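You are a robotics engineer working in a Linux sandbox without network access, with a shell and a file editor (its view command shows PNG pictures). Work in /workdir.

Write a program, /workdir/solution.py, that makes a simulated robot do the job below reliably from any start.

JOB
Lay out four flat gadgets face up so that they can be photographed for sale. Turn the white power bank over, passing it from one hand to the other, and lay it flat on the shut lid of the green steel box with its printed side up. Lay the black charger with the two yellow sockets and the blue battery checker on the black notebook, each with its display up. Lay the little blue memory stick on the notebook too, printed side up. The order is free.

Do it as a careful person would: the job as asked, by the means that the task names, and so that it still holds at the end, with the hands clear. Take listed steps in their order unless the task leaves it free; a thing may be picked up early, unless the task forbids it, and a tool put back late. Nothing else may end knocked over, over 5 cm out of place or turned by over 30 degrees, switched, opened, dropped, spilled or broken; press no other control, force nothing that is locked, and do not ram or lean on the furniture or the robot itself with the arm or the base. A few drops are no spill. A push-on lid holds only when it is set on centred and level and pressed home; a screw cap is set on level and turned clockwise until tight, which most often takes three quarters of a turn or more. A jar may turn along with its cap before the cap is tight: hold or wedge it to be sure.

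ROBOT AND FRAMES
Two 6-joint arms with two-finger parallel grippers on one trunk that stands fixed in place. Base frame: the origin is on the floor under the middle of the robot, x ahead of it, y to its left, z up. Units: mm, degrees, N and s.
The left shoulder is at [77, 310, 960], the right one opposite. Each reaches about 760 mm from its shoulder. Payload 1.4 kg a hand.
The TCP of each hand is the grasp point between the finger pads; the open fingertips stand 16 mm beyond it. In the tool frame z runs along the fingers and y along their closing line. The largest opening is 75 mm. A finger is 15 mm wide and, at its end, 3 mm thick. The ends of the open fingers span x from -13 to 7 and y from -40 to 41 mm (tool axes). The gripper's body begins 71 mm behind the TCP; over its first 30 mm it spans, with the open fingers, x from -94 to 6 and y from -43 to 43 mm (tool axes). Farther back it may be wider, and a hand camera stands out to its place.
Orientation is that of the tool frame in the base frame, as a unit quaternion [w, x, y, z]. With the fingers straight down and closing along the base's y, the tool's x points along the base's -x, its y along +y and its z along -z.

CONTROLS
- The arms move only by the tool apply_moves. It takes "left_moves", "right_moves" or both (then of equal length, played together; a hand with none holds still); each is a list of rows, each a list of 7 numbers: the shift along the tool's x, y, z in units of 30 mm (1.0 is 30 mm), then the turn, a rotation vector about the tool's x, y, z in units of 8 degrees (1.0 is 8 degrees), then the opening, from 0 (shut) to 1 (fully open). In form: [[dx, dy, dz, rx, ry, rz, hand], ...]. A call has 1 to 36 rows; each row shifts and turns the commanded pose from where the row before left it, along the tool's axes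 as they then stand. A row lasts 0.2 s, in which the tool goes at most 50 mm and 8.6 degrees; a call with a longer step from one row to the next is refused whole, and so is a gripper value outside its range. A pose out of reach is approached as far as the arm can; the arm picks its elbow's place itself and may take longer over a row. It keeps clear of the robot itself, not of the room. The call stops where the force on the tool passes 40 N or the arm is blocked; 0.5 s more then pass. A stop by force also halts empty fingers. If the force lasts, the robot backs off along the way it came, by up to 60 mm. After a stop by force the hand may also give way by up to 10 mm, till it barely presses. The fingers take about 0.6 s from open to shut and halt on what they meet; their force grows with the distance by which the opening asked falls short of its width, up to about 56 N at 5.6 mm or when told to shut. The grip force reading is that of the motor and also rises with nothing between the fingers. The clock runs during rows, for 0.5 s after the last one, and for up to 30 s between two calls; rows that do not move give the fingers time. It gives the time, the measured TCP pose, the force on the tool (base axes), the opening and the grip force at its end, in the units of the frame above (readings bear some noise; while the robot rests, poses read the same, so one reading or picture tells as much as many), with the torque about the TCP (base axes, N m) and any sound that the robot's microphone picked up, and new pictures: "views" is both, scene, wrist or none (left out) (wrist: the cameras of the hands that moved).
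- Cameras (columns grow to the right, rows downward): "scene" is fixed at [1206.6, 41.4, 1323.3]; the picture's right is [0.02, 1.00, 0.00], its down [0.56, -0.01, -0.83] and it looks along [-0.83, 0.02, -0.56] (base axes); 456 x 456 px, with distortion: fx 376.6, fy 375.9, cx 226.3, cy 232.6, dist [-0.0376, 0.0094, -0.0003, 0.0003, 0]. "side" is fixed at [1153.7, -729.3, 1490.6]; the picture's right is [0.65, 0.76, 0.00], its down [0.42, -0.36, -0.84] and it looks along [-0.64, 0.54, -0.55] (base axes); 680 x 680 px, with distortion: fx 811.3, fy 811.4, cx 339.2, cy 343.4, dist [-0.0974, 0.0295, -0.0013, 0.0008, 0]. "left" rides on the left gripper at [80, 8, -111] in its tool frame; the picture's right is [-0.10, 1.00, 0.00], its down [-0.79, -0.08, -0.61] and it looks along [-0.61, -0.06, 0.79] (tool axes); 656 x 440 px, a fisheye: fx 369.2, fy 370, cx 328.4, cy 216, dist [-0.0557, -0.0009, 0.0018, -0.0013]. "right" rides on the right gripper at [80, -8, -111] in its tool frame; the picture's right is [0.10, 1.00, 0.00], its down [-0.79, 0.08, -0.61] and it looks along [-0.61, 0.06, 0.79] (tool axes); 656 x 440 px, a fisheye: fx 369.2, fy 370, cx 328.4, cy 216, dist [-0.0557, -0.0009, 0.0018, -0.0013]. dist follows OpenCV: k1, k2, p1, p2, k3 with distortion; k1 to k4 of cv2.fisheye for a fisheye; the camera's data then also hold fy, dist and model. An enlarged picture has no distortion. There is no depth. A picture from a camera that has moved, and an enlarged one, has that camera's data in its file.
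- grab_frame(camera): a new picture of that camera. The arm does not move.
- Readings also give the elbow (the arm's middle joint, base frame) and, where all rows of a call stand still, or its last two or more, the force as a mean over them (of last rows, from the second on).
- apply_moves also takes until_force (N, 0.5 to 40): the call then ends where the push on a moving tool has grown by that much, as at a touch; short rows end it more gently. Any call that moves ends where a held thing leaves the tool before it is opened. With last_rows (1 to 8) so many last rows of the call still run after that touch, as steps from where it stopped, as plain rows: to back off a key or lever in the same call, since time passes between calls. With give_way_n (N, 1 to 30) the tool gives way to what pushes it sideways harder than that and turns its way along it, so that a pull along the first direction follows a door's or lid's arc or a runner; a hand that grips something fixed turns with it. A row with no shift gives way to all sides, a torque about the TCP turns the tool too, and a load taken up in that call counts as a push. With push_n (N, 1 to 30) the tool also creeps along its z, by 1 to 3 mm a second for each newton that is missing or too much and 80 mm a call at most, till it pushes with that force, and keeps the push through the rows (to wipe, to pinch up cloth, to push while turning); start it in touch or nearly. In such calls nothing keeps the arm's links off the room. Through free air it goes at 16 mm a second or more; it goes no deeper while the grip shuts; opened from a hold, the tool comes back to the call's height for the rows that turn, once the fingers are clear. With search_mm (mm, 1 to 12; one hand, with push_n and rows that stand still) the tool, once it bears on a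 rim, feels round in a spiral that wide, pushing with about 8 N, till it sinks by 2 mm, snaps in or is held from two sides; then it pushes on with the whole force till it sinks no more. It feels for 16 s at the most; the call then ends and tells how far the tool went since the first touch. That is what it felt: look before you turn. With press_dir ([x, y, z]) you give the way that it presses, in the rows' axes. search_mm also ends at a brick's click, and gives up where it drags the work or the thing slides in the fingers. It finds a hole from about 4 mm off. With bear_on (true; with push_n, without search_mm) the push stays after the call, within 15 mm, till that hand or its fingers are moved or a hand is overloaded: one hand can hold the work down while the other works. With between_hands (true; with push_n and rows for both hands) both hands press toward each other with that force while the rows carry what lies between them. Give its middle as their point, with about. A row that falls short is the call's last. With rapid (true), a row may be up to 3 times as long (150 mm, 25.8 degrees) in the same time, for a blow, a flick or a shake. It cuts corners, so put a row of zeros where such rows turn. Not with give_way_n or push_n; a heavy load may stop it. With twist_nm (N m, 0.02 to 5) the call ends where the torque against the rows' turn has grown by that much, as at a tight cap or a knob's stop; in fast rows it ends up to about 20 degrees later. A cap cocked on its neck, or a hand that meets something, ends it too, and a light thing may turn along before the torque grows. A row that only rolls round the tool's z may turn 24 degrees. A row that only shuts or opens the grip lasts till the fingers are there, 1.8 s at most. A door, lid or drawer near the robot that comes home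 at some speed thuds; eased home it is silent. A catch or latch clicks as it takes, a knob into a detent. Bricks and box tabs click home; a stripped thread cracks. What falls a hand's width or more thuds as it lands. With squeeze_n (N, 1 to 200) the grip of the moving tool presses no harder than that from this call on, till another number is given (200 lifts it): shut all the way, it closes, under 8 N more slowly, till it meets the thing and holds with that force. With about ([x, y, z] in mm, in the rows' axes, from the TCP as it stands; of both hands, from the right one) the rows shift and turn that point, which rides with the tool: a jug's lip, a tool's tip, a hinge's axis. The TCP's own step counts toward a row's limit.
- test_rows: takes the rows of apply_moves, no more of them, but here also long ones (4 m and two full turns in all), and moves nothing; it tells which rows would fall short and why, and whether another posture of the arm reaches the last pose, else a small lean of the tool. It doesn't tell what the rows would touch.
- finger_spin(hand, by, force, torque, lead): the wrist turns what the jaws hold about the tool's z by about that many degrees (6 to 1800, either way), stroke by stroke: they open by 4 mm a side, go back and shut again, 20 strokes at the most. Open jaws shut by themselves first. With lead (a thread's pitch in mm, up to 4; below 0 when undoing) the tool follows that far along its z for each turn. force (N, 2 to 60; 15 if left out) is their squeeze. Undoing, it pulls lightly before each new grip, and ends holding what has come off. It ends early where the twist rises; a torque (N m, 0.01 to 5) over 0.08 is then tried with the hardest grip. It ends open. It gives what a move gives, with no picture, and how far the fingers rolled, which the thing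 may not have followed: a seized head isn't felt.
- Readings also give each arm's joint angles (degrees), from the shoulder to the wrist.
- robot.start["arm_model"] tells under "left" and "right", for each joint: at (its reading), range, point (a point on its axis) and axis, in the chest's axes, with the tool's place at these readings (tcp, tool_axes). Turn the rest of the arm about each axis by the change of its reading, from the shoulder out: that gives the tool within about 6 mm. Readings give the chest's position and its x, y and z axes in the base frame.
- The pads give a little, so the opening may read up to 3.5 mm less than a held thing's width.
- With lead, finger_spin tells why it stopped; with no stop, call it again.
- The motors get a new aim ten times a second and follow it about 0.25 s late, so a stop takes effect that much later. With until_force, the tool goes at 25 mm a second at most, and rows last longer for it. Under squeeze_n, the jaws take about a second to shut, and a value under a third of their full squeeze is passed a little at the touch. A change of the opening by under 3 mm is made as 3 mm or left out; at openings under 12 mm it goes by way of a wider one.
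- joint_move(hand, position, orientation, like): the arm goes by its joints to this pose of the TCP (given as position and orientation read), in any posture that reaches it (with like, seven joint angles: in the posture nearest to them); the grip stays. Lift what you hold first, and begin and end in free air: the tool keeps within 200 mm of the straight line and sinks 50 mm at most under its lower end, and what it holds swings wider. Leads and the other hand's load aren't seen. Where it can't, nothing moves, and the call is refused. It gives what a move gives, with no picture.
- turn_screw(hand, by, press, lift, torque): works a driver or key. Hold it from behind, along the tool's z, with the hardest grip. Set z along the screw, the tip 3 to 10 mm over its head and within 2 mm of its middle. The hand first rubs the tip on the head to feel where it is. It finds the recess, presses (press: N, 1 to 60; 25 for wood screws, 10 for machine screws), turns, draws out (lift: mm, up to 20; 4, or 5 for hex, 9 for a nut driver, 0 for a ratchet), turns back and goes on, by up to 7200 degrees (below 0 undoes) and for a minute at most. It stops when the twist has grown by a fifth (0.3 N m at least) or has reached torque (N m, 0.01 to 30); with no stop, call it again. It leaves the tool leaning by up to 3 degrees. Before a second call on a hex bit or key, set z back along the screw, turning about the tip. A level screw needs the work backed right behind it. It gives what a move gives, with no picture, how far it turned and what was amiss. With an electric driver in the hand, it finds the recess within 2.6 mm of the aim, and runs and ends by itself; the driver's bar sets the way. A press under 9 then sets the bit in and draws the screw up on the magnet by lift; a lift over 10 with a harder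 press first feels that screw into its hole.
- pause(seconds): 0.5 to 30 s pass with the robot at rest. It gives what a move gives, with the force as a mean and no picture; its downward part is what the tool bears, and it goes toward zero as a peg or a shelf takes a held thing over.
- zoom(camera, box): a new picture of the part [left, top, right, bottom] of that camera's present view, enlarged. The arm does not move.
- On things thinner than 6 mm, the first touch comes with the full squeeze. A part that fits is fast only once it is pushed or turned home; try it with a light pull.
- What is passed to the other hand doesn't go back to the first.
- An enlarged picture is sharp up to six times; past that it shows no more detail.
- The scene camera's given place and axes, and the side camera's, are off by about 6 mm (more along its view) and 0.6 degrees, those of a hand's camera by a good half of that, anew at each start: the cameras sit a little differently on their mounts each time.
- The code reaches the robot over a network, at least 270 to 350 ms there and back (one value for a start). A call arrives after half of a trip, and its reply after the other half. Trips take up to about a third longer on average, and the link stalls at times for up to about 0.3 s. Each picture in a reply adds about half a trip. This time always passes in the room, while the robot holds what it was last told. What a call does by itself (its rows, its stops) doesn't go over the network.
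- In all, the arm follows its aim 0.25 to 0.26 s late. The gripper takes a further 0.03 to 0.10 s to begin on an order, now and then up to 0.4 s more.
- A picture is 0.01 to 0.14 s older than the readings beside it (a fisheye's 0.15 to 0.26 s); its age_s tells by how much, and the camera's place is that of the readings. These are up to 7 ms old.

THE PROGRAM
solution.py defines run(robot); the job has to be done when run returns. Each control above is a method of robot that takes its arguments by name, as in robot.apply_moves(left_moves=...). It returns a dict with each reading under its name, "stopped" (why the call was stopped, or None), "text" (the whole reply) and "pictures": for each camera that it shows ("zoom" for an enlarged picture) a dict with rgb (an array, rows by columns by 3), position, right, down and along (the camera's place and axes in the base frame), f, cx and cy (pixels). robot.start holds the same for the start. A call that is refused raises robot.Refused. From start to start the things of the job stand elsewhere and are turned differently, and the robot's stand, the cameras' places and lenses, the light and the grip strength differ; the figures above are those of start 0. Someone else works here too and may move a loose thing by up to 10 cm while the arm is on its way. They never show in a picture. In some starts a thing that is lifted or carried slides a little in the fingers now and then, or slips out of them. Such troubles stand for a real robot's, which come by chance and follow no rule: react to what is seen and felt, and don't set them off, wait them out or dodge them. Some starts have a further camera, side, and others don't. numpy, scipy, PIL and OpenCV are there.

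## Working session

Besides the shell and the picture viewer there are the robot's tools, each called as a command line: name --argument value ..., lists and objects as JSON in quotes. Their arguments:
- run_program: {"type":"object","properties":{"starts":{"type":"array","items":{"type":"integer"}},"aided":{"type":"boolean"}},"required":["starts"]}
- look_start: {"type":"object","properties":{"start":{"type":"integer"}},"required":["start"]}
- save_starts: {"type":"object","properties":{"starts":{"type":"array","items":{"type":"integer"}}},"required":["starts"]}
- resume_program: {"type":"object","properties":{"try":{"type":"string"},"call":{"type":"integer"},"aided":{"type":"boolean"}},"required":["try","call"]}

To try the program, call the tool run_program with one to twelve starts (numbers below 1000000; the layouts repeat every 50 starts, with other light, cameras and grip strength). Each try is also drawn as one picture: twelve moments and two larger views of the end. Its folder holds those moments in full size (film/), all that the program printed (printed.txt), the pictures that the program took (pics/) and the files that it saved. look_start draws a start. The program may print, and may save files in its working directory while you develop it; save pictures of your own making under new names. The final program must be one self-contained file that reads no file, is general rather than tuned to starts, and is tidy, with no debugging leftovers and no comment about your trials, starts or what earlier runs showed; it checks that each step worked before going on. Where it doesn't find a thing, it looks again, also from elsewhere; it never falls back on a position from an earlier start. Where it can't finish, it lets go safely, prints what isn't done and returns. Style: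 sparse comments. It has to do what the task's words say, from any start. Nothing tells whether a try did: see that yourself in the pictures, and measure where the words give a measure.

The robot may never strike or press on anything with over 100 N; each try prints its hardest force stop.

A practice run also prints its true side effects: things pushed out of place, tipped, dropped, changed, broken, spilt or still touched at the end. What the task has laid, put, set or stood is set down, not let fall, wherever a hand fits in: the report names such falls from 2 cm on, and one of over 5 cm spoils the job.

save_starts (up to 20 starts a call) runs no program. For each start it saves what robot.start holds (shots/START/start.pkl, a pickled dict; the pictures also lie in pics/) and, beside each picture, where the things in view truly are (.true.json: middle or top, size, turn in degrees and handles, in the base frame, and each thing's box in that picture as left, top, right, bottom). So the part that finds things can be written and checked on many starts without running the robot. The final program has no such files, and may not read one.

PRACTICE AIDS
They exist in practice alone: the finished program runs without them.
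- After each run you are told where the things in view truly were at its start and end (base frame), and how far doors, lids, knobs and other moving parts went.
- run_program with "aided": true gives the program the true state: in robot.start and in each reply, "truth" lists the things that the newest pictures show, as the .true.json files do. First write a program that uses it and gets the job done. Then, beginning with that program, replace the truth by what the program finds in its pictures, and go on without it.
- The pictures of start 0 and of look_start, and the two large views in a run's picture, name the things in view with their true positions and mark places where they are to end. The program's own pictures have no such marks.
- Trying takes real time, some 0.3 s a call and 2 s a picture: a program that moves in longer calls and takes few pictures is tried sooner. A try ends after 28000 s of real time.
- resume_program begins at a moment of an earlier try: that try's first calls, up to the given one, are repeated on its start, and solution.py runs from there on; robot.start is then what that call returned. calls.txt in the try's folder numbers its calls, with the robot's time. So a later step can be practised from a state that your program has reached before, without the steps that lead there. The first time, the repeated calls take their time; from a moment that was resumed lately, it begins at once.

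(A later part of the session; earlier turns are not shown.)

View /workdir/v/scenes0.png

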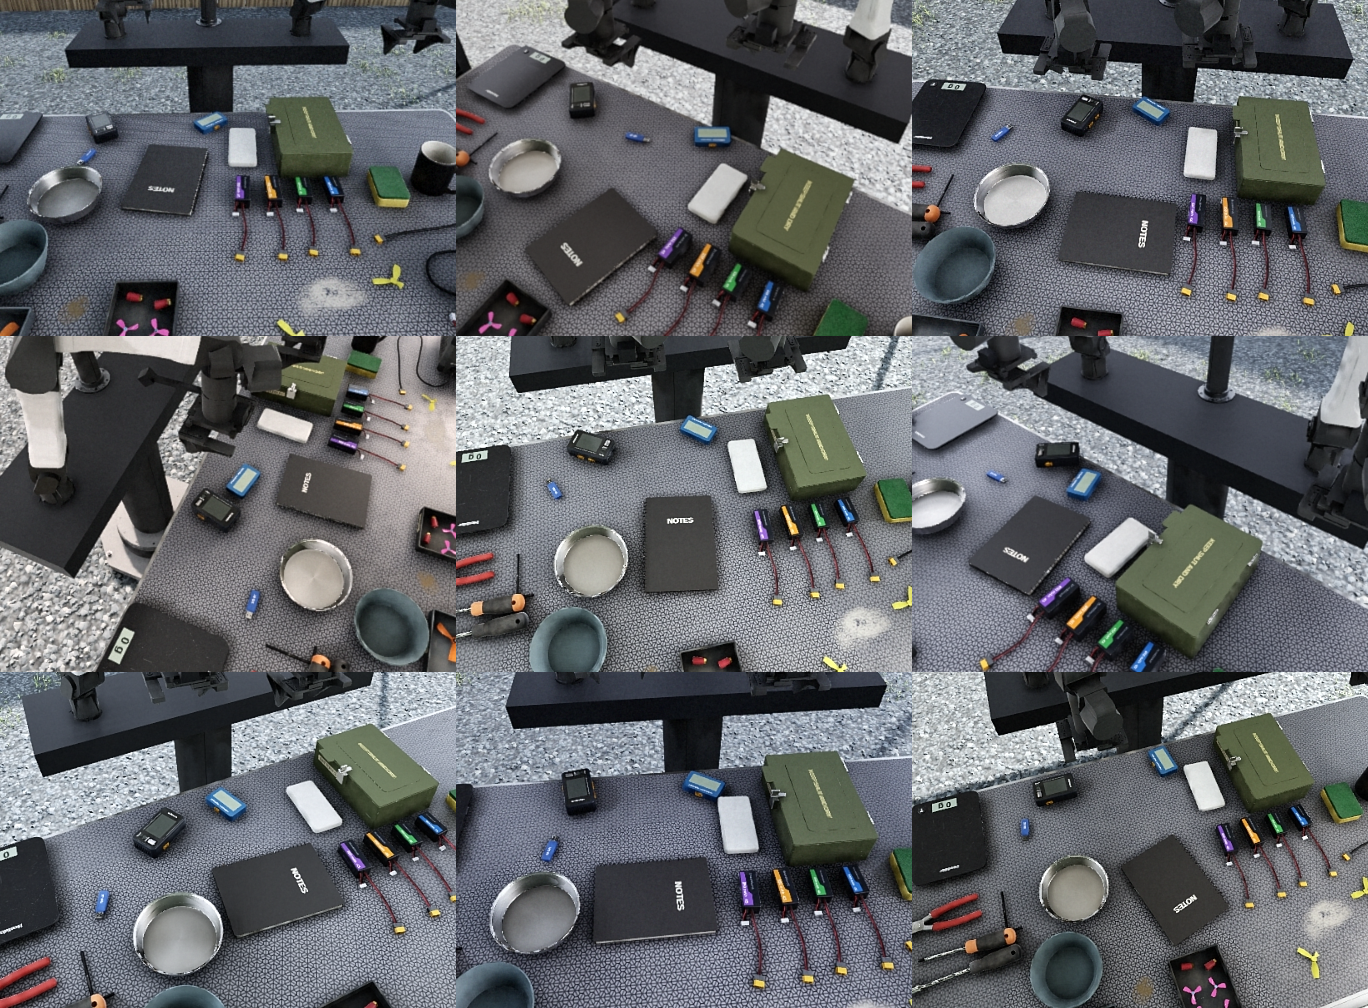

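View /workdir/v/scenes1.png

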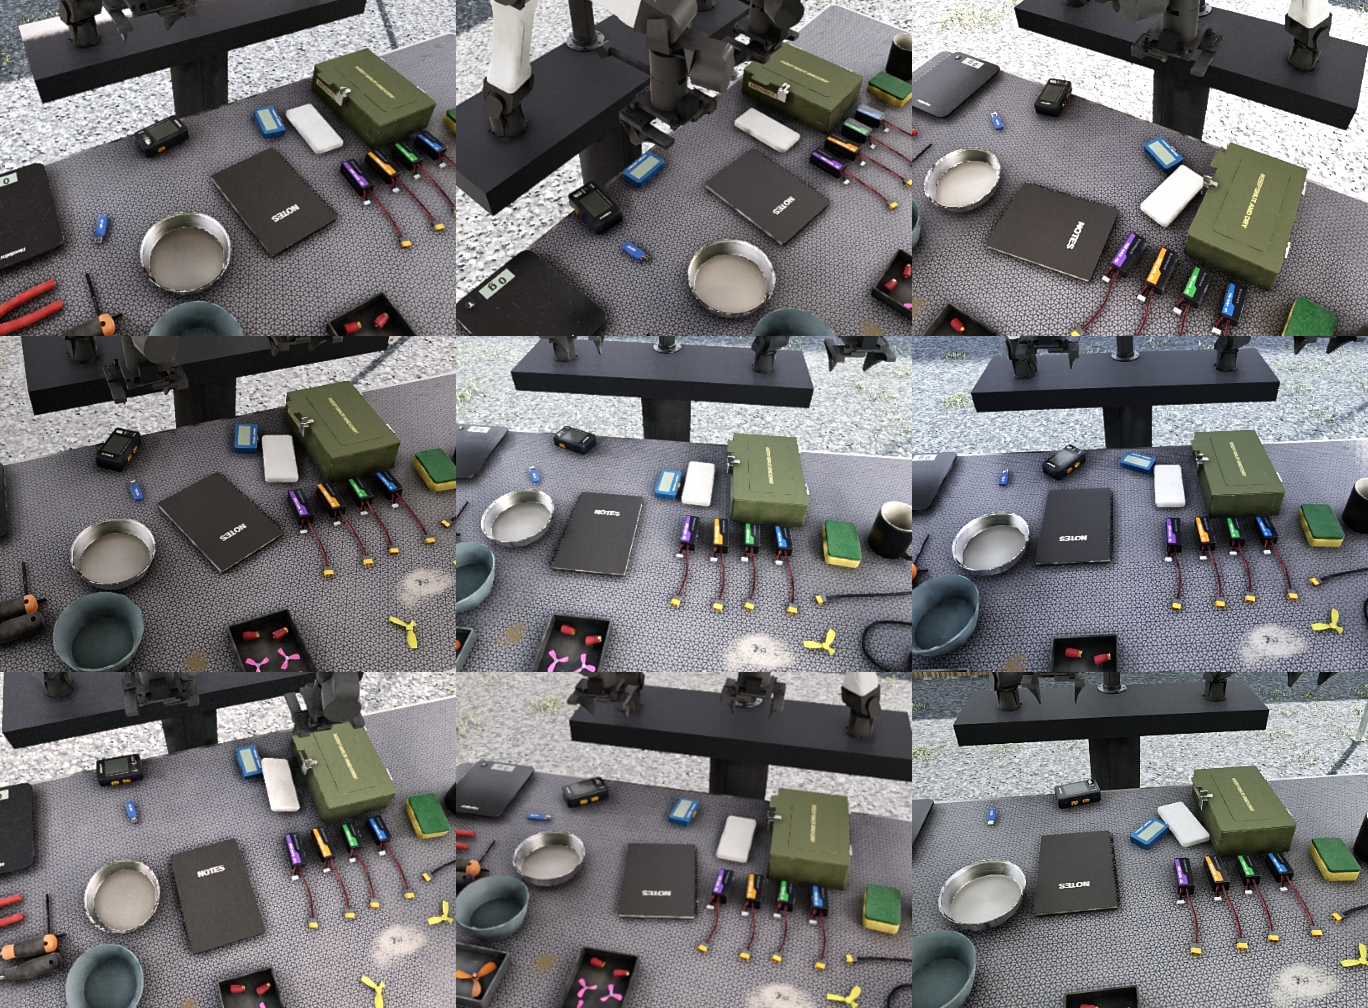

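View /workdir/v/scenes2.png

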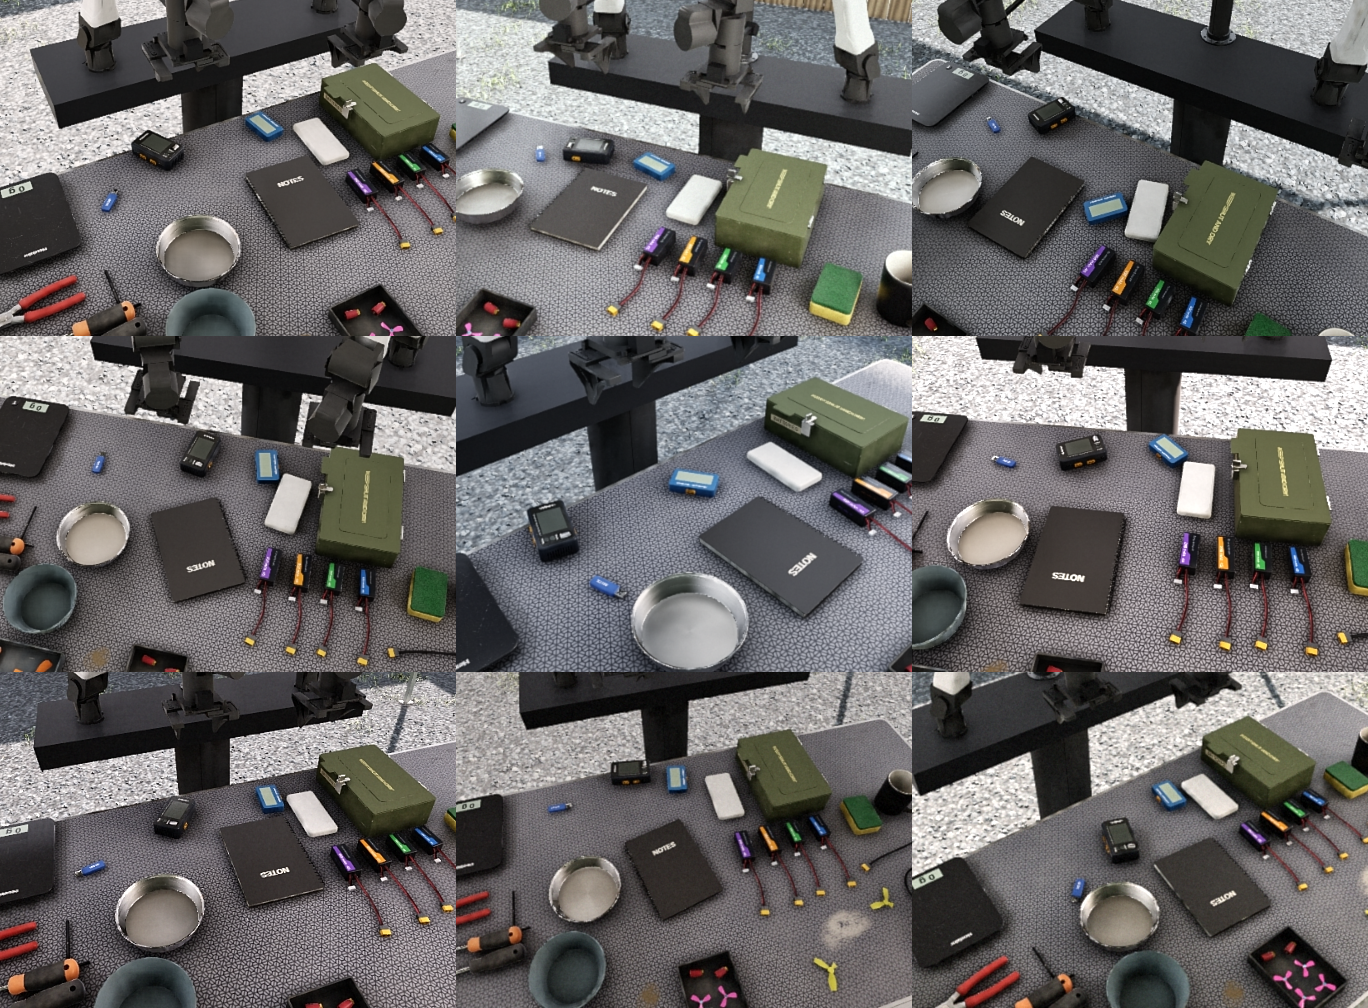

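```bash
cd /workdir; mkdir -p dev; cat > dev/geo.py <<'E'
import numpy as np, cv2, json, glob, pickle
from scipy.spatial.transform import Rotation as Rot
def camR(p): 
    M=np.array([p['right'],p['down'],p['along']],float).T
    u,s,vt=np.linalg.svd(M); return u@vt
def proj_c(p,X):
    X=np.asarray(X,float); fy=p.get('fy',p['f']); d=p.get('dist')
    x,y,z=X[...,0],X[...,1],X[...,2]
    if p.get('model')=='fisheye':
        r=np.hypot(x,y)+1e-12; t=np.arctan2(r,z); t2=t*t
        td=t*(1+t2*(d[0]+t2*(d[1]+t2*(d[2]+t2*d[3]))))
        a,b=x/r*td,y/r*td
    else:
        a,b=x/z,y/z
        if d is not None and np.any(d):
            r2=a*a+b*b; k=1+r2*(d[0]+r2*(d[1]+r2*d[4]))
            a,b=a*k+2*d[2]*a*b+d[3]*(r2+2*a*a), b*k+d[2]*(r2+2*b*b)+2*d[3]*a*b
    return np.stack([p['cx']+p['f']*a,p['cy']+fy*b],-1)
def proj(p,X,R=None,t=None):
    R=camR(p) if R is None else R; t=np.array(p['position']) if t is None else t
    return proj_c(p,(np.asarray(X,float)-t)@R)
def corners(t):
    s=np.array(t['size'])/2; c=np.array([[i,j,k] for i in(-1,1) for j in(-1,1) for k in(-1,1)])*s
    return Rot.from_euler('z',t['yaw'],degrees=True).apply(c)+t['centre']
def truth(s):
    th={}
    for f in glob.glob(f'/workdir/shots/{s}/pics/*.true.json'):
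        for t in json.load(open(f))['things']: th[t['name']]=t
    return th
def start(s): return pickle.load(open(f'/workdir/shots/{s}/start.pkl','rb'))
E
cat > dev/t1.py <<'E'
from geo import *
from scipy.optimize import least_squares
np.set_printoptions(precision=1,suppress=True)
for s in range(12):
  st=start(s)
  for c in ['scene','right','left']:
    p=st['pictures'][c]
    T=[t for t in json.load(open(f'/workdir/shots/{s}/pics/000_{c}.true.json'))['things'] if 'box' in t and 'size' in t and t['tilt'] in(0,180) and t['name'] in ['power bank','black dual charger','blue battery checker','usb stick','notebook','green steel battery box','kitchen scale']]
    def res(x):
        R=Rot.from_rotvec(x[:3],degrees=True).as_matrix()@camR(p); t=p['position']+x[3:]
        r=[]
        for th in T:
            uv=proj(p,corners(th),R,t); r+=list(np.r_[uv.min(0),uv.max(0)]-th['box'])
        return np.array(r)
    if len(T)<3: continue
    o=least_squares(res,np.zeros(6),loss='soft_l1')
    print(s,c,len(T),'rms0 %.1f rms %.1f'%(np.sqrt(np.mean(res(np.zeros(6))**2)),np.sqrt(np.mean(o.fun**2))),o.x)
E
cd dev; python3 t1.py
```

```text
0 scene 6 rms0 2.9 rms 1.4 [  0.2   1.2   0.3  26.   -2.2 -12.4]
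0 right 5 rms0 14.9 rms 8.6 [ -0.5   2.9   4.3  11.8 -13.5   2.7]
0 left 6 rms0 16.4 rms 10.1 [ 1.3  3.5  1.1 16.3 11.2 54.6]
1 scene 7 rms0 7.6 rms 7.0 [  0.8   2.1   0.2  28.2  -8.8 -10.1]
1 right 7 rms0 15.8 rms 14.2 [  1.9  -1.7   0.8   1.6 -15.5 -14.5]
1 left 7 rms0 9.8 rms 8.2 [ -1.7  -0.7   1.2   0.3   4.5 -11.5]
2 scene 6 rms0 1.8 rms 1.6 [ 0.5  0.9  0.2  8.  -4.9 -9.9]
2 right 6 rms0 11.5 rms 9.9 [  0.1  -0.7   1.1   1.4 -10.5   0.4]
2 left 6 rms0 19.2 rms 7.8 [  0.9  -1.3   3.6  -4.1  10.6 -26.7]
3 scene 6 rms0 3.6 rms 2.2 [ -0.1   3.3   0.1  47.4 -12.7  22.2]
3 right 6 rms0 6.5 rms 2.2 [-0.2  2.4 -1.6  8.7  2.1  3.2]
3 left 6 rms0 15.9 rms 9.4 [  0.5 -10.1   0.7 -36.6 -10.1 -34.2]
4 scene 6 rms0 2.9 rms 2.3 [ 0.6  0.5 -0.  14.8 -7.   0.4]
4 right 6 rms0 10.5 rms 3.5 [ 0.3 -0.3 -4.7 -5.4  7.6 -7.9]
4 left 6 rms0 14.5 rms 6.2 [  3.4  -2.5  -0.5 -11.7  -1.4 -15.2]
5 scene 6 rms0 8.8 rms 6.4 [  2.3   2.3  -1.1  33.2 -21.6  -0.8]
5 right 6 rms0 8.5 rms 4.4 [-1.6  1.8  0.3  6.9 -1.8  5.2]
5 left 6 rms0 8.5 rms 8.6 [-0.9  6.5  0.6 36.7 -9.5  1.2]
6 scene 6 rms0 4.6 rms 2.1 [-0.1  1.4  0.  11.5 -8.5 -9.4]
6 right 6 rms0 15.2 rms 2.4 [-1.1  2.8 -5.6  6.7 10.9  0.9]
6 left 6 rms0 8.0 rms 4.1 [ -1.4  -3.1  -1.   -8.7   2.8 -14. ]
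7 scene 6 rms0 3.2 rms 2.1 [ 0.5  0.1 -0.   5.3 -0.6 -3.4]
7 right 6 rms0 12.2 rms 2.8 [  2.9  -3.5   1.4 -12.7  -9.1  -8.2]
7 left 6 rms0 10.7 rms 6.6 [  1.9  -1.9   0.6  -4.3  -2.2 -11.4]
8 scene 6 rms0 2.6 rms 2.2 [-0.3  0.5 -0.1 17.3  4.1  9.3]
8 right 6 rms0 13.7 rms 8.5 [  1.   -4.   -1.6 -11.    4.6 -10.6]
8 left 4 rms0 10.2 rms 6.8 [  3.7  -3.7  -0.5   0.4 -24.2   5.3]
9 scene 6 rms0 6.0 rms 2.2 [-1.3  0.5  0.9 27.7 15.8  1. ]
9 right 6 rms0 5.8 rms 3.2 [ 0.7 -2.2 -0.6 -9.9 -2.3 -5.4]
9 left 6 rms0 5.9 rms 3.6 [ 1.6 -1.5 -1.6  6.1 -0.6  9.7]
10 scene 6 rms0 2.7 rms 1.5 [-0.8  2.1  1.1 56.4 17.4 -4.3]
10 right 6 rms0 8.1 rms 6.2 [  1.4  -3.1  -0.8 -24.7  -6.8  -6. ]
10 left 6 rms0 14.7 rms 13.0 [ -1.8  -3.6  -1.   -6.1   9.3 -28.9]
11 scene 6 rms0 8.5 rms 8.4 [  1.5   1.   -1.1  21.1 -23.6  -9.3]
11 right 6 rms0 6.3 rms 3.2 [  0.8  -1.5   2.1  -4.4 -10.1  -1.7]
11 left 6 rms0 9.6 rms 8.3 [ -0.6  -2.   -0.3  -1.8   5.5 -13.8]
```

```bash
cd /workdir/dev; cat > t2.py <<'E'
from geo import *
np.set_printoptions(precision=3,suppress=True,linewidth=200)
def fk(m,q):
    R=np.eye(3); t=np.zeros(3); P=[];A=[]
    for a,p,q0,qq in zip(m['axis'],m['point'],m['at'],q):
        a=np.array(a);p=np.array(p)
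        P.append(R@p+t);A.append(R@a)
        if np.linalg.norm(a)<.5: continue
        r=Rot.from_rotvec(a/np.linalg.norm(a)*(qq-q0),degrees=True).as_matrix()
        t=R@(p-r@p)+t; R=R@r
    return R@np.array(m['tcp'])+t, R@np.array(m['tool_axes']).T, np.array(P),np.array(A)
for s in (0,1,7):
  for h in ('left','right'):
    m=start(s)['arm_model'][h]
    p,R,P,A=fk(m,[0,0,0,90,0,90,0]); print(s,h,p,R.ravel()); 
    if s==0: print(np.c_[P,A])
E
python3 t2.py
```

```text
0 left [565.214 300.012 280.058] [ 0. -0.  1. -0.  1.  0. -1. -0.  0.]
[[ 60.    300.    -40.9     0.      0.     -1.   ]
 [ 80.014 300.003  -0.     -0.      1.      0.   ]
 [ 80.014 300.003  -0.      0.      0.      0.   ]
 [ 80.033 299.984 264.039  -0.      1.     -0.   ]
 [324.943 300.005 323.987  -0.      1.      0.   ]
 [398.976 300.029 363.577   0.      0.      1.   ]
 [434.252 300.061 324.008  -1.     -0.     -0.   ]]
0 right [ 565.317 -300.049  279.997] [-0. -0.  1. -0.  1.  0. -1. -0. -0.]
[[  60.    -300.     -40.9      0.       0.       1.   ]
 [  79.954 -299.96     0.       0.       1.       0.   ]
 [  79.954 -299.96     0.       0.       0.       0.   ]
 [  80.077 -299.961  263.975    0.       1.      -0.   ]
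 [ 325.01  -299.989  324.028    0.       1.      -0.   ]
 [ 399.002 -299.993  363.577   -0.       0.      -1.   ]
 [ 434.313 -300.027  323.995    1.       0.      -0.   ]]
1 left [565.344 299.963 280.092] [-0. -0.  1. -0.  1.  0. -1. -0. -0.]
1 right [ 565.308 -299.954  280.02 ] [-0.  0.  1.  0.  1. -0. -1.  0. -0.]
7 left [565.364 299.956 279.955] [-0.  0.  1. -0.  1. -0. -1. -0.  0.]
7 right [ 565.295 -300.023  279.994] [-0.  0.  1. -0.  1. -0. -1. -0. -0.]
```

```bash
cd /workdir; cat > dev/base.py <<'E'
import numpy as np, cv2, pickle, time
from scipy.spatial.transform import Rotation as Rot
np.set_printoptions(precision=1,suppress=True,linewidth=200)
def quat2R(q): return Rot.from_quat([q[1],q[2],q[3],q[0]]).as_matrix()
def R2quat(R):
    x,y,z,w=Rot.from_matrix(R).as_quat(); return [float(w),float(x),float(y),float(z)]
def toolR(az,tilt):
    a,t=np.radians([az,tilt]); d=np.array([np.cos(a),np.sin(a),0]); up=np.array([0,0,1.])
    z=d*np.sin(t)-up*np.cos(t); x=-d*np.cos(t)-up*np.sin(t)
    return np.c_[x,np.cross(z,x),z]
def rows_to(p0,R0,p1,R1,grip,step=25,turn=6):
    rv=Rot.from_matrix(R0.T@R1).as_rotvec()
    n=int(max(1,np.ceil(np.linalg.norm(p1-p0)/step),np.ceil(np.degrees(np.linalg.norm(rv))/turn)))
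    rows=[]
    for i in range(n):
        R=R0@Rot.from_rotvec(rv*i/n).as_matrix()
        rows.append([float(v) for v in [*(R.T@(p1-p0)/n/30),*(np.degrees(rv)/n/8),grip]])
    return rows
def pose(r,h): return np.array(r[h+'_position'],float),quat2R(r[h+'_orientation'])
def rv(R): return Rot.from_matrix(R).as_rotvec(degrees=True)
E
cat dev/base.py > solution.py; cat >> solution.py <<'E'
def run(robot):
    r=robot.start
    print([k for k in r]); print(r.get('truth'))
    h='right'
    def show(tag,r): 
        p,R=pose(r,h); print(tag,r['time'],p,rv(R@toolR(0,0).T),r[h+'_force'],r[h+'_grip_width'],r['stopped'])
    show('start',r)
    z=robot.zoom(camera='side',box=[160,60,360,260]); print(z['text']); print({k:{a:(b if a!='rgb' else b.shape) for a,b in v.items()} for k,v in z['pictures'].items()})
    z=robot.zoom(camera='scene',box=[366,90,456,180])
    z=robot.zoom(camera='scene',box=[60,210,260,350]);print({k:{a:(b if a!='rgb' else b.shape) for a,b in v.items()} for k,v in z['pictures'].items()})
    z=robot.zoom(camera='right',box=[200,100,460,300]);print({k:{a:(b if a!='rgb' else b.shape) for a,b in v.items()} for k,v in z['pictures'].items()})
    for i in range(3):
        r=robot.apply_moves(right_moves=[[0,0,0,0,0,0,1]]); show('zero',r)
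    print(r['text'])
    for d in [(-1,0,0),(-1,0,0),(0,1,0),(0,1,0),(0,0,1),(0,0,1),(0,0,-1),(0,0,-1)]:
        r=robot.apply_moves(right_moves=[[*d,0,0,0,1]]); show(d,r)
    for d in [(0,1/30,0)]*6+[(0,-1/30,0)]*8+[(0,0,1/30)]*6+[(0,0,-1/30)]*8+[(1/30,0,0)]*6+[(-1/30,0,0)]*8:
        r=robot.apply_moves(right_moves=[[*d,0,0,0,1]]); show(np.array(d)*30,r)
    p,R=pose(r,h)
    rows=rows_to(p,R,np.array([450,92,830.]),toolR(0,30),1)
    print(robot.test_rows(right_moves=rows))
    r=robot.apply_moves(right_moves=rows,views='both'); show('over',r); print(r['text'])
    r=robot.apply_moves(right_moves=[[0,0,0,0,0,0,0]],views='wrist'); show('shut',r)
    z=robot.zoom(camera='side',box=[330,180,530,420])
    r=robot.apply_moves(right_moves=[[0,0,0,0,0,0,1]],views='wrist'); show('open',r)
    z=robot.zoom(camera='scene',box=[160,150,300,290])
E
```

```text
(no output)
```

run_program --starts '[0]' --aided true

```text
start 0: the program ran to its end; ended at 63 s after 63 calls; force stops 0; side effects: none; picture: runs/003_start0/film.png
truly, at the start (base frame, mm): power bank middle [479.0, 92.0, 728.0], turned 87.0 degrees; battery box lid middle [469.0, 248.0, 792.0], turned to -0.0 degrees (shut 0.0, open 105.0); black dual charger middle [397.0, -281.0, 736.0], turned 29.0 degrees; notebook middle [583.0, -80.0, 726.0], turned -98.0 degrees; blue battery checker middle [376.0, 11.0, 729.0], turned 127.0 degrees; usb stick middle [508.0, -292.0, 724.0], turned -22.0 degrees; dual charger current roller middle [424.0, -251.0, 751.0], turned to -0.0 degrees (shut 0.0, open 360.0); dual charger power inlet middle [400.0, -246.0, 734.0], slid to -0.0 (shut 0.0, open 0.0); dual charger start key middle [433.0, -268.0, 753.0], slid to -0.0 (shut 0.0,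 open 2.0); dual charger store key middle [437.0, -276.0, 753.0], slid to -0.0 (shut 0.0, open 2.0); dual charger left socket middle [399.0, -314.0, 734.0], slid to -0.0 (shut 0.0, open 0.0); lid middle [635.0, 630.0, 930.0], turned -90.0 degrees; dual charger right socket middle [423.0, -300.0, 734.0], slid to -0.0 (shut 0.0, open 0.0); mug middle [635.0, 510.0, 767.0], turned 30.0 degrees; green steel battery box middle [470.0, 244.0, 757.0], turned 0.0 degrees; water bottle middle [635.0, 630.0, 826.0], turned -90.0 degrees
truly, at the end (base frame, mm): power bank middle [479.0, 92.0, 728.0], turned 87.0 degrees; battery box lid middle [469.0, 248.0, 792.0], turned to -0.0 degrees (shut 0.0, open 105.0); black dual charger middle [397.0, -281.0, 736.0], turned 29.0 degrees; notebook middle [583.0, -80.0, 726.0], turned -98.0 degrees; blue battery checker middle [376.0, 11.0, 729.0], turned 127.0 degrees; usb stick middle [508.0, -292.0, 724.0], turned -22.0 degrees; battery box catch middle [470.0, 167.0, 799.0], turned to 0.0 degrees (shut 0.0, open 90.0); battery checker socket middle [396.0, 25.0, 729.0], slid to -0.0 (shut 0.0, open 0.0); green steel battery box middle [470.0, 244.0, 757.0], turned 0.0 degrees; purple flight battery middle [651.0, 82.0, 733.0], turned -4.0 degrees; orange flight battery middle [651.0, 148.0, 733.0], turned 1.0 degrees; green flight battery middle [651.0, 212.0, 733.0], turned -2.0 degrees; blue flight battery middle [651.0, 278.0, 733.0], turned 3.0 degrees; purple battery lead middle [731.0, 83.0, 728.0]; orange battery lead middle [731.0, 156.0, 728.0]; green battery lead middle [724.0, 216.0, 728.0]
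truly, parts that move: battery box lid turns from 0 (shut) to 105 (open) degrees: -0 at the start, -0 to -0 on the way, -0 at the end; dual charger current roller turns from 0 (shut) to 360 (open) degrees: -0 at the start, -0 to -0 on the way, -0 at the end; dual charger power inlet slides from 0 (shut) to 0 (open) mm: -0 at the start, -0 to -0 on the way, -0 at the end; dual charger start key slides from 0 (shut) to 2 (open) mm: -0 at the start, -0 to -0 on the way, -0 at the end; dual charger store key slides from 0 (shut) to 2 (open) mm: -0 at the start, -0 to -0 on the way, -0 at the end; dual charger left socket slides from 0 (shut) to 0 (open) mm: -0 at the start, -0 to -0 on the way, -0 at the end; dual charger right socket slides from 0 (shut) to 0 (open) mm: -0 at the start, -0 to -0 on the way, -0 at the end; battery checker socket slides from 0 (shut) to 0 (open) mm: -0 at the start, -0 to -0 on the way, -0 at the end
-0.0, 'shut_open': [0.0, 360.0]}, {'name': 'dual charger power inlet', 'centre': [400.0, -246.0, 734.0], 'moves': 'slides', 'axis': [0.48, -0.88, 0.0], 'now': -0.0, 'shut_open': [0.0, 0.0]}, {'name': 'dual charger start key', 'centre': [433.0, -268.0, 753.0], 'handles': [[433.0, -268.0, 755.0]], 'moves': 'slides', 'axis': [0.0, 0.0, -1.0], 'now': -0.0, 'shut_open': [0.0, 2.0]}, {'name': 'dual charger store key', 'centre': [437.0, -276.0, 753.0], 'handles': [[437.0, -276.0, 755.0]], 'moves': 'slides', 'axis': [0.0, 0.0, -1.0], 'now': -0.0, 'shut_open': [0.0, 2.0]}, {'name': 'battery checker socket', 'centre': [396.0, 25.0, 729.0], 'moves': 'slides', 'axis': [-0.8, -0.6, 0.0], 'now': -0.0, 'shut_open': [0.0, 0.0]}, {'name': 'lid', 'centre': [635.0, 630.0, 930.0], 'size': [32.0, 32.0, 13.0], 'yaw': -90.0, 'tilt': 0, 'foot_top_z': [923.0, 936.0]}, {'name':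 'mug', 'centre': [635.0, 510.0, 767.0], 'size': [116.0, 78.0, 95.0], 'yaw': 30.0, 'tilt': 0, 'foot_top_z': [720.0, 815.0], 'handles': [[682.0, 537.0, 775.0]]}, {'name': 'dual charger right socket', 'centre': [423.0, -300.0, 734.0], 'moves': 'slides', 'axis': [-0.48, 0.88, 0.0], 'now': -0.0, 'shut_open': [0.0, 0.0]}, {'name': 'dual charger left socket', 'centre': [399.0, -314.0, 734.0], 'moves': 'slides', 'axis': [-0.48, 0.88, 0.0], 'now': -0.0, 'shut_open': [0.0, 0.0]}, {'name': 'green steel battery box', 'centre': [470.0, 244.0, 757.0], 'size': [236.0, 172.0, 74.0], 'yaw': 0.0, 'tilt': 0, 'foot_top_z': [720.0, 793.0]}], 'pictures': {}}
over 58.4 [452.6  88.7 832.3] [  0.1 -29.7   0. ] [-7.9, -10.9, -0.6] 74.9 None
time: 58.4
left_position: [344.2, 501.9, 930.6]
left_orientation: [0.002, -0.002, 1.0, 0.008]
left_force: [-0.5, 0.2, -0.4]
left_torque: [0.0, 0.04, -0.02]
left_grip_width: 74.9
left_finger_force: 0.2
left_joint angles: [-31.3, 25.1, 0.0, 85.0, 69.2, 90.6, -31.1]
left_elbow: [173.0, 369.0, 1199.1]
right_position: [452.6, 88.7, 832.3]
right_orientation: [0.256, 0.0, 0.967, 0.001]
right_force: [-7.9, -10.9, -0.6]
right_torque: [0.09, 0.03, 0.1]
right_grip_width: 74.9
right_finger_force: 0.1
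right_joint angles: [48.1, 58.4, 0.0, 52.3, 48.3, 111.6, 44.0]
right_elbow: [223.0, -118.0, 1098.1]
right joints allow a turn about the tool's z of: [70.0, -170.0]
chest position: [-0.2, 0.0, 960.1]
chest axes: [[1.0, 0.0, 0.0], [0.0, 1.0, 0.0], [0.0, 0.0, 1.0]]
shut 60.3 [453.   89.3 832. ] [  0.3 -29.8   0.1] [1.3, 1.4, 1.1] 0.0 None
open 62.5 [452.6  89.5 831.8] [  0.2 -29.8   0. ] [-1.9, -2.8, 0.6] 74.9 None
```

```bash
cd /workdir/runs/003_start0; ls . pics film; cut -c1-260 printed.txt | grep -v "^left_\|^chest" | head -90; head -5 calls.txt; tail -3 calls.txt
```

```text
.:
calls.txt
film
film.png
pics
printed.txt
solution.py

film:
00_0s.png
01_6s.png
02_11s.png
03_16s.png
04_21s.png
05_26s.png
06_37s.png
07_43s.png
08_48s.png
09_54s.png
10_58s.png
11_63s.png

pics:
000_left.json
000_left.png
000_right.json
000_right.png
000_scene.json
000_scene.png
000_side.json
000_side.png
001_zoom.json
001_zoom.png
002_zoom.json
002_zoom.png
003_zoom.json
003_zoom.png
004_zoom.json
004_zoom.png
069_right.json
069_right.png
069_scene.json
069_scene.png
070_right.json
070_right.png
071_zoom.json
071_zoom.png
072_right.json
072_right.png
073_zoom.json
073_zoom.png
['stopped', 'text', 'time', 'left_position', 'left_orientation', 'left_force', 'left_torque', 'left_grip_width', 'left_finger_force', 'left_joint angles', 'left_elbow', 'right_position', 'right_orientation', 'right_force', 'right_torque', 'right_grip_width', '
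[{'name': 'power bank', 'centre': [479.0, 92.0, 728.0], 'size': [68.0, 140.0, 16.0], 'yaw': 87.0, 'tilt': 180, 'foot_top_z': [720.0, 736.0]}, {'name': 'battery box lid', 'centre': [469.0, 248.0, 792.0], 'handles': [[408.0, 160.0, 792.0]], 'moves': 'turns', 'ax
start 0.0 [ 284.2 -177.3  997. ] [-0.1 -0.5  0. ] [0.7, -0.6, 0.5] 74.9 None
3.33 times; it has an f, cx and cy of its own
{'zoom': {'position': array([1153.7, -729.3, 1490.6]), 'right': array([0.6, 0.8, 0. ]), 'down': array([ 0.4, -0.4, -0.8]), 'along': array([-0.6,  0.5, -0.5]), 'f': 2701.0, 'cx': 608.3, 'cy': 957.6, 'age_s': 0.026, 'rgb': (680, 680, 3)}}
{'zoom': {'position': array([1206.6,   41.4, 1323.3]), 'right': array([0., 1., 0.]), 'down': array([ 0.6, -0. , -0.8]), 'along': array([-0.8,  0. , -0.6]), 'f': 850.3, 'cx': 379.6, 'cy': 119.4, 'age_s': 0.04, 'rgb': (456, 456, 3)}}
{'zoom': {'position': array([ 202.2, -184.6, 1106.9]), 'right': array([-0.1,  1. , -0. ]), 'down': array([0.8, 0.1, 0.6]), 'along': array([ 0.6,  0.1, -0.8]), 'f': 848.7, 'cx': 323.3, 'cy': 370.3, 'age_s': 0.177, 'rgb': (656, 656, 3)}}
zero 2.7 [ 284.3 -177.3  997. ] [-0.1 -0.5  0. ] [-0.1, 0.3, 0.1] 74.9 None
zero 3.7 [ 284.3 -177.3  997. ] [-0.1 -0.5  0. ] [0.0, -1.0, -0.8] 74.9 None
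zero 4.9 [ 284.3 -177.3  997. ] [-0.1 -0.5  0. ] [-0.4, -0.2, -0.3] 74.9 None
time: 4.9
right_position: [284.3, -177.3, 997.0]
right_orientation: [0.004, 0.0, 1.0, -0.001]
right_force: [-0.4, -0.2, -0.3]
right_mean force: [-0.37, -0.1, 0.23]
right_torque: [-0.01, -0.01, 0.01]
right_grip_width: 74.9
right_finger_force: 0.0
right_joint angles: [24.8, 4.6, 0.0, 95.8, 79.1, 90.3, 24.8]
right_elbow: [98.0, -283.0, 1223.2]
right joints allow a turn about the tool's z of: [90.0, -150.0]
(-1, 0, 0) 5.9 [ 313.2 -177.1  997.4] [-0.1 -0.7 -0.1] [-4.9, -1.8, -2.2] 74.9 None
(-1, 0, 0) 6.9 [ 343.8 -177.4  998. ] [ 0.  -1.  -0.1] [-7.3, -1.2, -4.0] 74.9 None
(0, 1, 0) 7.9 [ 344.4 -149.3 1000.1] [ 0.  -0.8  0. ] [-4.7, -2.3, -2.2] 74.9 None
(0, 1, 0) 8.9 [ 343.3 -119.6  998.6] [ 0.  -0.7  0.1] [-6.9, -4.7, -3.8] 74.9 None
(0, 0, 1) 9.9 [ 345.5 -118.4  969. ] [ 0.  -0.6  0.1] [3.4, 1.0, 2.4] 74.9 None
(0, 0, 1) 10.9 [ 346.9 -118.2  941. ] [ 0.2 -1.   0. ] [3.2, 2.1, 3.4] 74.9 None
(0, 0, -1) 11.9 [ 343.7 -118.5  965.1] [-0.2 -0.3  0.1] [-2.9, -2.0, -2.3] 74.9 None
(0, 0, -1) 12.9 [ 344.  -118.3  997.3] [ 0.1 -0.8  0.1] [-1.5, -1.9, -1.3] 74.9 None
[0. 1. 0.] 13.9 [ 343.9 -117.8  997.2] [ 0.1 -0.8  0.1] [-3.4, -2.4, -2.8] 74.9 None
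[0. 1. 0.] 14.9 [ 343.9 -117.   997. ] [ 0.1 -0.7  0.1] [-7.6, -5.0, -4.6] 74.9 None
[0. 1. 0.] 15.9 [ 344.3 -116.3  998.3] [ 0.1 -0.8  0.1] [-3.8, -2.5, -1.8] 74.9 None
[0. 1. 0.] 16.9 [ 343.7 -114.2  998.1] [ 0.1 -0.8  0.1] [-2.8, -3.2, -2.5] 74.9 None
[0. 1. 0.] 17.9 [ 344.7 -113.8  998.4] [ 0.1 -0.8  0.1] [-4.1, -3.6, -2.5] 74.9 None
[0. 1. 0.] 18.9 [ 344.4 -112.9  998.5] [ 0.1 -0.8  0.1] [-3.9, -3.4, -1.9] 74.9 None
[ 0. -1.  0.] 19.9 [ 344.4 -112.9  998.6] [ 0.1 -0.8  0.1] [-2.7, -2.6, -1.9] 74.9 None
[ 0. -1.  0.] 20.9 [ 344.6 -113.1  998.6] [ 0.1 -0.8  0. ] [-2.3, -2.1, -1.9] 74.9 None
[ 0. -1.  0.] 21.9 [ 345.  -113.6  998.7] [ 0.1 -0.8  0. ] [-1.4, -0.5, -0.6] 74.9 None
[ 0. -1.  0.] 22.9 [ 345.4 -113.9  998.8] [ 0.2 -0.9 -0.1] [2.2, 0.7, 0.8] 74.9 None
[ 0. -1.  0.] 23.9 [ 345.3 -114.2  998.5] [ 0.1 -0.8 -0.1] [1.0, 1.4, 1.7] 74.9 None
[ 0. -1.  0.] 24.9 [ 345.3 -115.1  998.3] [ 0.1 -0.8 -0.1] [1.9, 1.8, 1.5] 74.9 None
[ 0. -1.  0.] 26.0 [ 344.6 -115.8  997.2] [ 0.  -0.5 -0.1] [2.7, 2.2, 3.0] 74.9 None
[ 0. -1.  0.] 27.0 [ 344.8 -116.6  997.2] [-0.1 -0.5 -0.1] [2.7, 1.9, 1.8] 74.9 None
[0. 0. 1.] 28.0 [ 343.6 -117.1  995.5] [-0.3 -0.1 -0.1] [2.6, 1.6, 1.7] 74.9 None
[0. 0. 1.] 29.0 [ 344.1 -117.4  994.6] [-0.3 -0.1 -0.1] [2.9, 1.5, 1.3] 74.9 None
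[0. 0. 1.] 30.0 [ 343.1 -118.2  992.4] [-0.5  0.  -0.1] [3.4, 2.6, 2.5] 74.9 None
[0. 0. 1.] 31.0 [ 344.  -117.5  992.3] [-0.3 -0.1 -0.1] [2.8, 3.3, 1.6] 74.9 None
[0. 0. 1.] 32.0 [ 343.6 -117.9  991.1] [-0.3  0.  -0.1] [3.0, 2.5, 1.4] 74.9 None
[0. 0. 1.] 33.0 [ 343.3 -117.6  989. ] [-0.3  0.1 -0.1] [3.8, 2.7, 1.5] 74.9 None
[ 0.  0. -1.] 34.0 [ 343.2 -117.8  989. ] [-0.3  0.1 -0.1] [1.5, 1.1, -0.5] 74.9 None
[ 0.  0. -1.] 35.0 [ 343.1 -117.9  989.1] [-0.3  0.1 -0.1] [1.3, 0.3, -0.6] 74.9 None
[ 0.  0. -1.] 36.0 [ 342.8 -118.4  989.3] [-0.5  0.2 -0.1] [-0.7, -0.1, -2.2] 74.9 None
[ 0.  0. -1.] 37.0 [ 343.5 -118.   991.8] [-0.3  0.  -0.1] [-0.3, 0.2, -2.1] 74.9 None
[ 0.  0. -1.] 38.0 [ 343.6 -118.2  993.4] [-0.3 -0.1 -0.1] [-1.2, -0.1, -2.4] 74.9 None
[ 0.  0. -1.] 39.0 [ 343.5 -118.   993.6] [-0.3 -0.1 -0.1] [0.3, 1.2, -1.2] 74.9 None
[ 0.  0. -1.] 40.0 [ 343.4 -118.5  995.2] [-0.3 -0.1 -0.1] [-1.3, 0.2, -3.0] 74.9 None
[ 0.  0. -1.] 41.0 [ 343.9 -118.2  996.8] [-0.2 -0.2 -0.1] [-0.3, -1.0, -1.6] 74.9 None
[1. 0. 0.] 41.9 [ 343.9 -118.   997. ] [-0.2 -0.3 -0.1] [2.4, 2.0, 0.6] 74.9 None
[1. 0. 0.] 42.9 [ 343.8 -117.8  997. ] [-0.2 -0.3 -0.1] [3.1, 2.6, 1.8] 74.9 None
[1. 0. 0.] 44.0 [ 342.5 -117.7  996.7] [-0.3 -0.1  0. ] [4.7, 3.3, 1.7] 74.9 None
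[1. 0. 0.] 45.0 [ 341.7 -118.   997.1] [-0.3 -0.1  0. ] [3.5, 2.5, 2.5] 74.9 None
[1. 0. 0.] 45.9 [ 340.5 -118.6  996.6] [-0.3  0.   0. ] [4.1, 1.4, 1.5] 74.9 None
[1. 0. 0.] 47.0 [ 340.3 -118.5  996.6] [-0.5  0.   0.1] [3.1, 2.0, 0.8] 74.9 None
[-1.  0.  0.] 48.0 [ 340.2 -118.5  996.6] [-0.5  0.   0.1] [3.8, 1.5, 1.3] 74.9 None
[-1.  0.  0.] 49.0 [ 340.4 -118.9  996.6] [-0.5  0.   0. ] [2.4, 1.1, 0.9] 74.9 None
[-1.  0.  0.] 50.0 [ 340.5 -119.1  996.5] [-0.5  0.1  0. ] [-0.1, 0.6, -1.9] 74.9 None
[-1.  0.  0.] 51.0 [ 340.6 -119.2  996.8] [-0.5  0.  -0.1] [-2.0, -1.6, -2.4] 74.9 None
[-1.  0.  0.] 52.0 [ 343.  -118.7  999.4] [ 0.  -0.6 -0.1] [1.9, 2.9, 2.1] 74.9 None
[-1.  0.  0.] 53.0 [ 342.7 -118.3  999.3] [-0.1 -0.5 -0.1] [-2.2, -1.8, -1.8] 74.9 None
[-1.  0.  0.] 54.0 [ 343.8 -118.3 1000.2] [ 0.  -0.6 -0.1] [-7.8, -4.2, -4.5] 74.9 None
[-1.  0.  0.] 55.0 [ 344.2 -118.4 1000.3] [ 0.1 -0.7 -0.1] [-3.6, -2.9, -2.2] 74.9 None
{'stopped': None, 'text': 'every row is in reach', 'every row is in reach': '', 'truth': [{'name': 'power bank', 'centre': [479.0, 92.0, 728.0], 'size': [68.0, 140.0, 16.0], 'yaw': 87.0, 'tilt': 180, 'foot_top_z': [720.0, 736.0]}, {'name': 'battery box lid', '
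over 58.4 [452.6  88.7 832.3] [  0.1 -29.7   0. ] [-7.9, -10.9, -0.6] 74.9 None
time: 58.4
right_position: [452.6, 88.7, 832.3]
right_orientation: [0.256, 0.0, 0.967, 0.001]
right_force: [-7.9, -10.9, -0.6]
right_torque: [0.09, 0.03, 0.1]
right_grip_width: 74.9
right_finger_force: 0.1
right_joint angles: [48.1, 58.4, 0.0, 52.3, 48.3, 111.6, 44.0]
right_elbow: [223.0, -118.0, 1098.1]
right joints allow a turn about the tool's z of: [70.0, -170.0]
shut 60.3 [453.   89.3 832. ] [  0.3 -29.8   0.1] [1.3, 1.4, 1.1] 0.0 None
open 62.5 [452.6  89.5 831.8] [  0.2 -29.8   0. ] [-1.9, -2.8, 0.6] 74.9 None
1 0.2 s zoom
2 0.7 s zoom
3 1.1 s zoom
4 1.6 s zoom
5 2.7 s apply_moves
61 60.8 s zoom
62 62.5 s apply_moves
63 63.0 s zoom
```

```bash
cd /workdir/runs/003_start0/pics; python3 -c "
import cv2,numpy as np
r=lambda n,s=None:cv2.imread(n) if s is None else cv2.resize(cv2.imread(n),s,interpolation=cv2.INTER_AREA)
a=np.hstack([r('001_zoom.png',(600,600)),r('071_zoom.png',(600,600))])
b=np.hstack([r('002_zoom.png',(400,400)),r('003_zoom.png',(400,400)),r('073_zoom.png',(400,400))])
cv2.imwrite('/workdir/v/a.png',np.vstack([a,b]))
a=np.hstack([r('069_right.png'),r('070_right.png')]); b=np.hstack([r('004_zoom.png'),r('003_zoom.png',(656,656))])
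cv2.imwrite('/workdir/v/b.png',np.vstack([a,b]))
"
```

```text
(no output)
```

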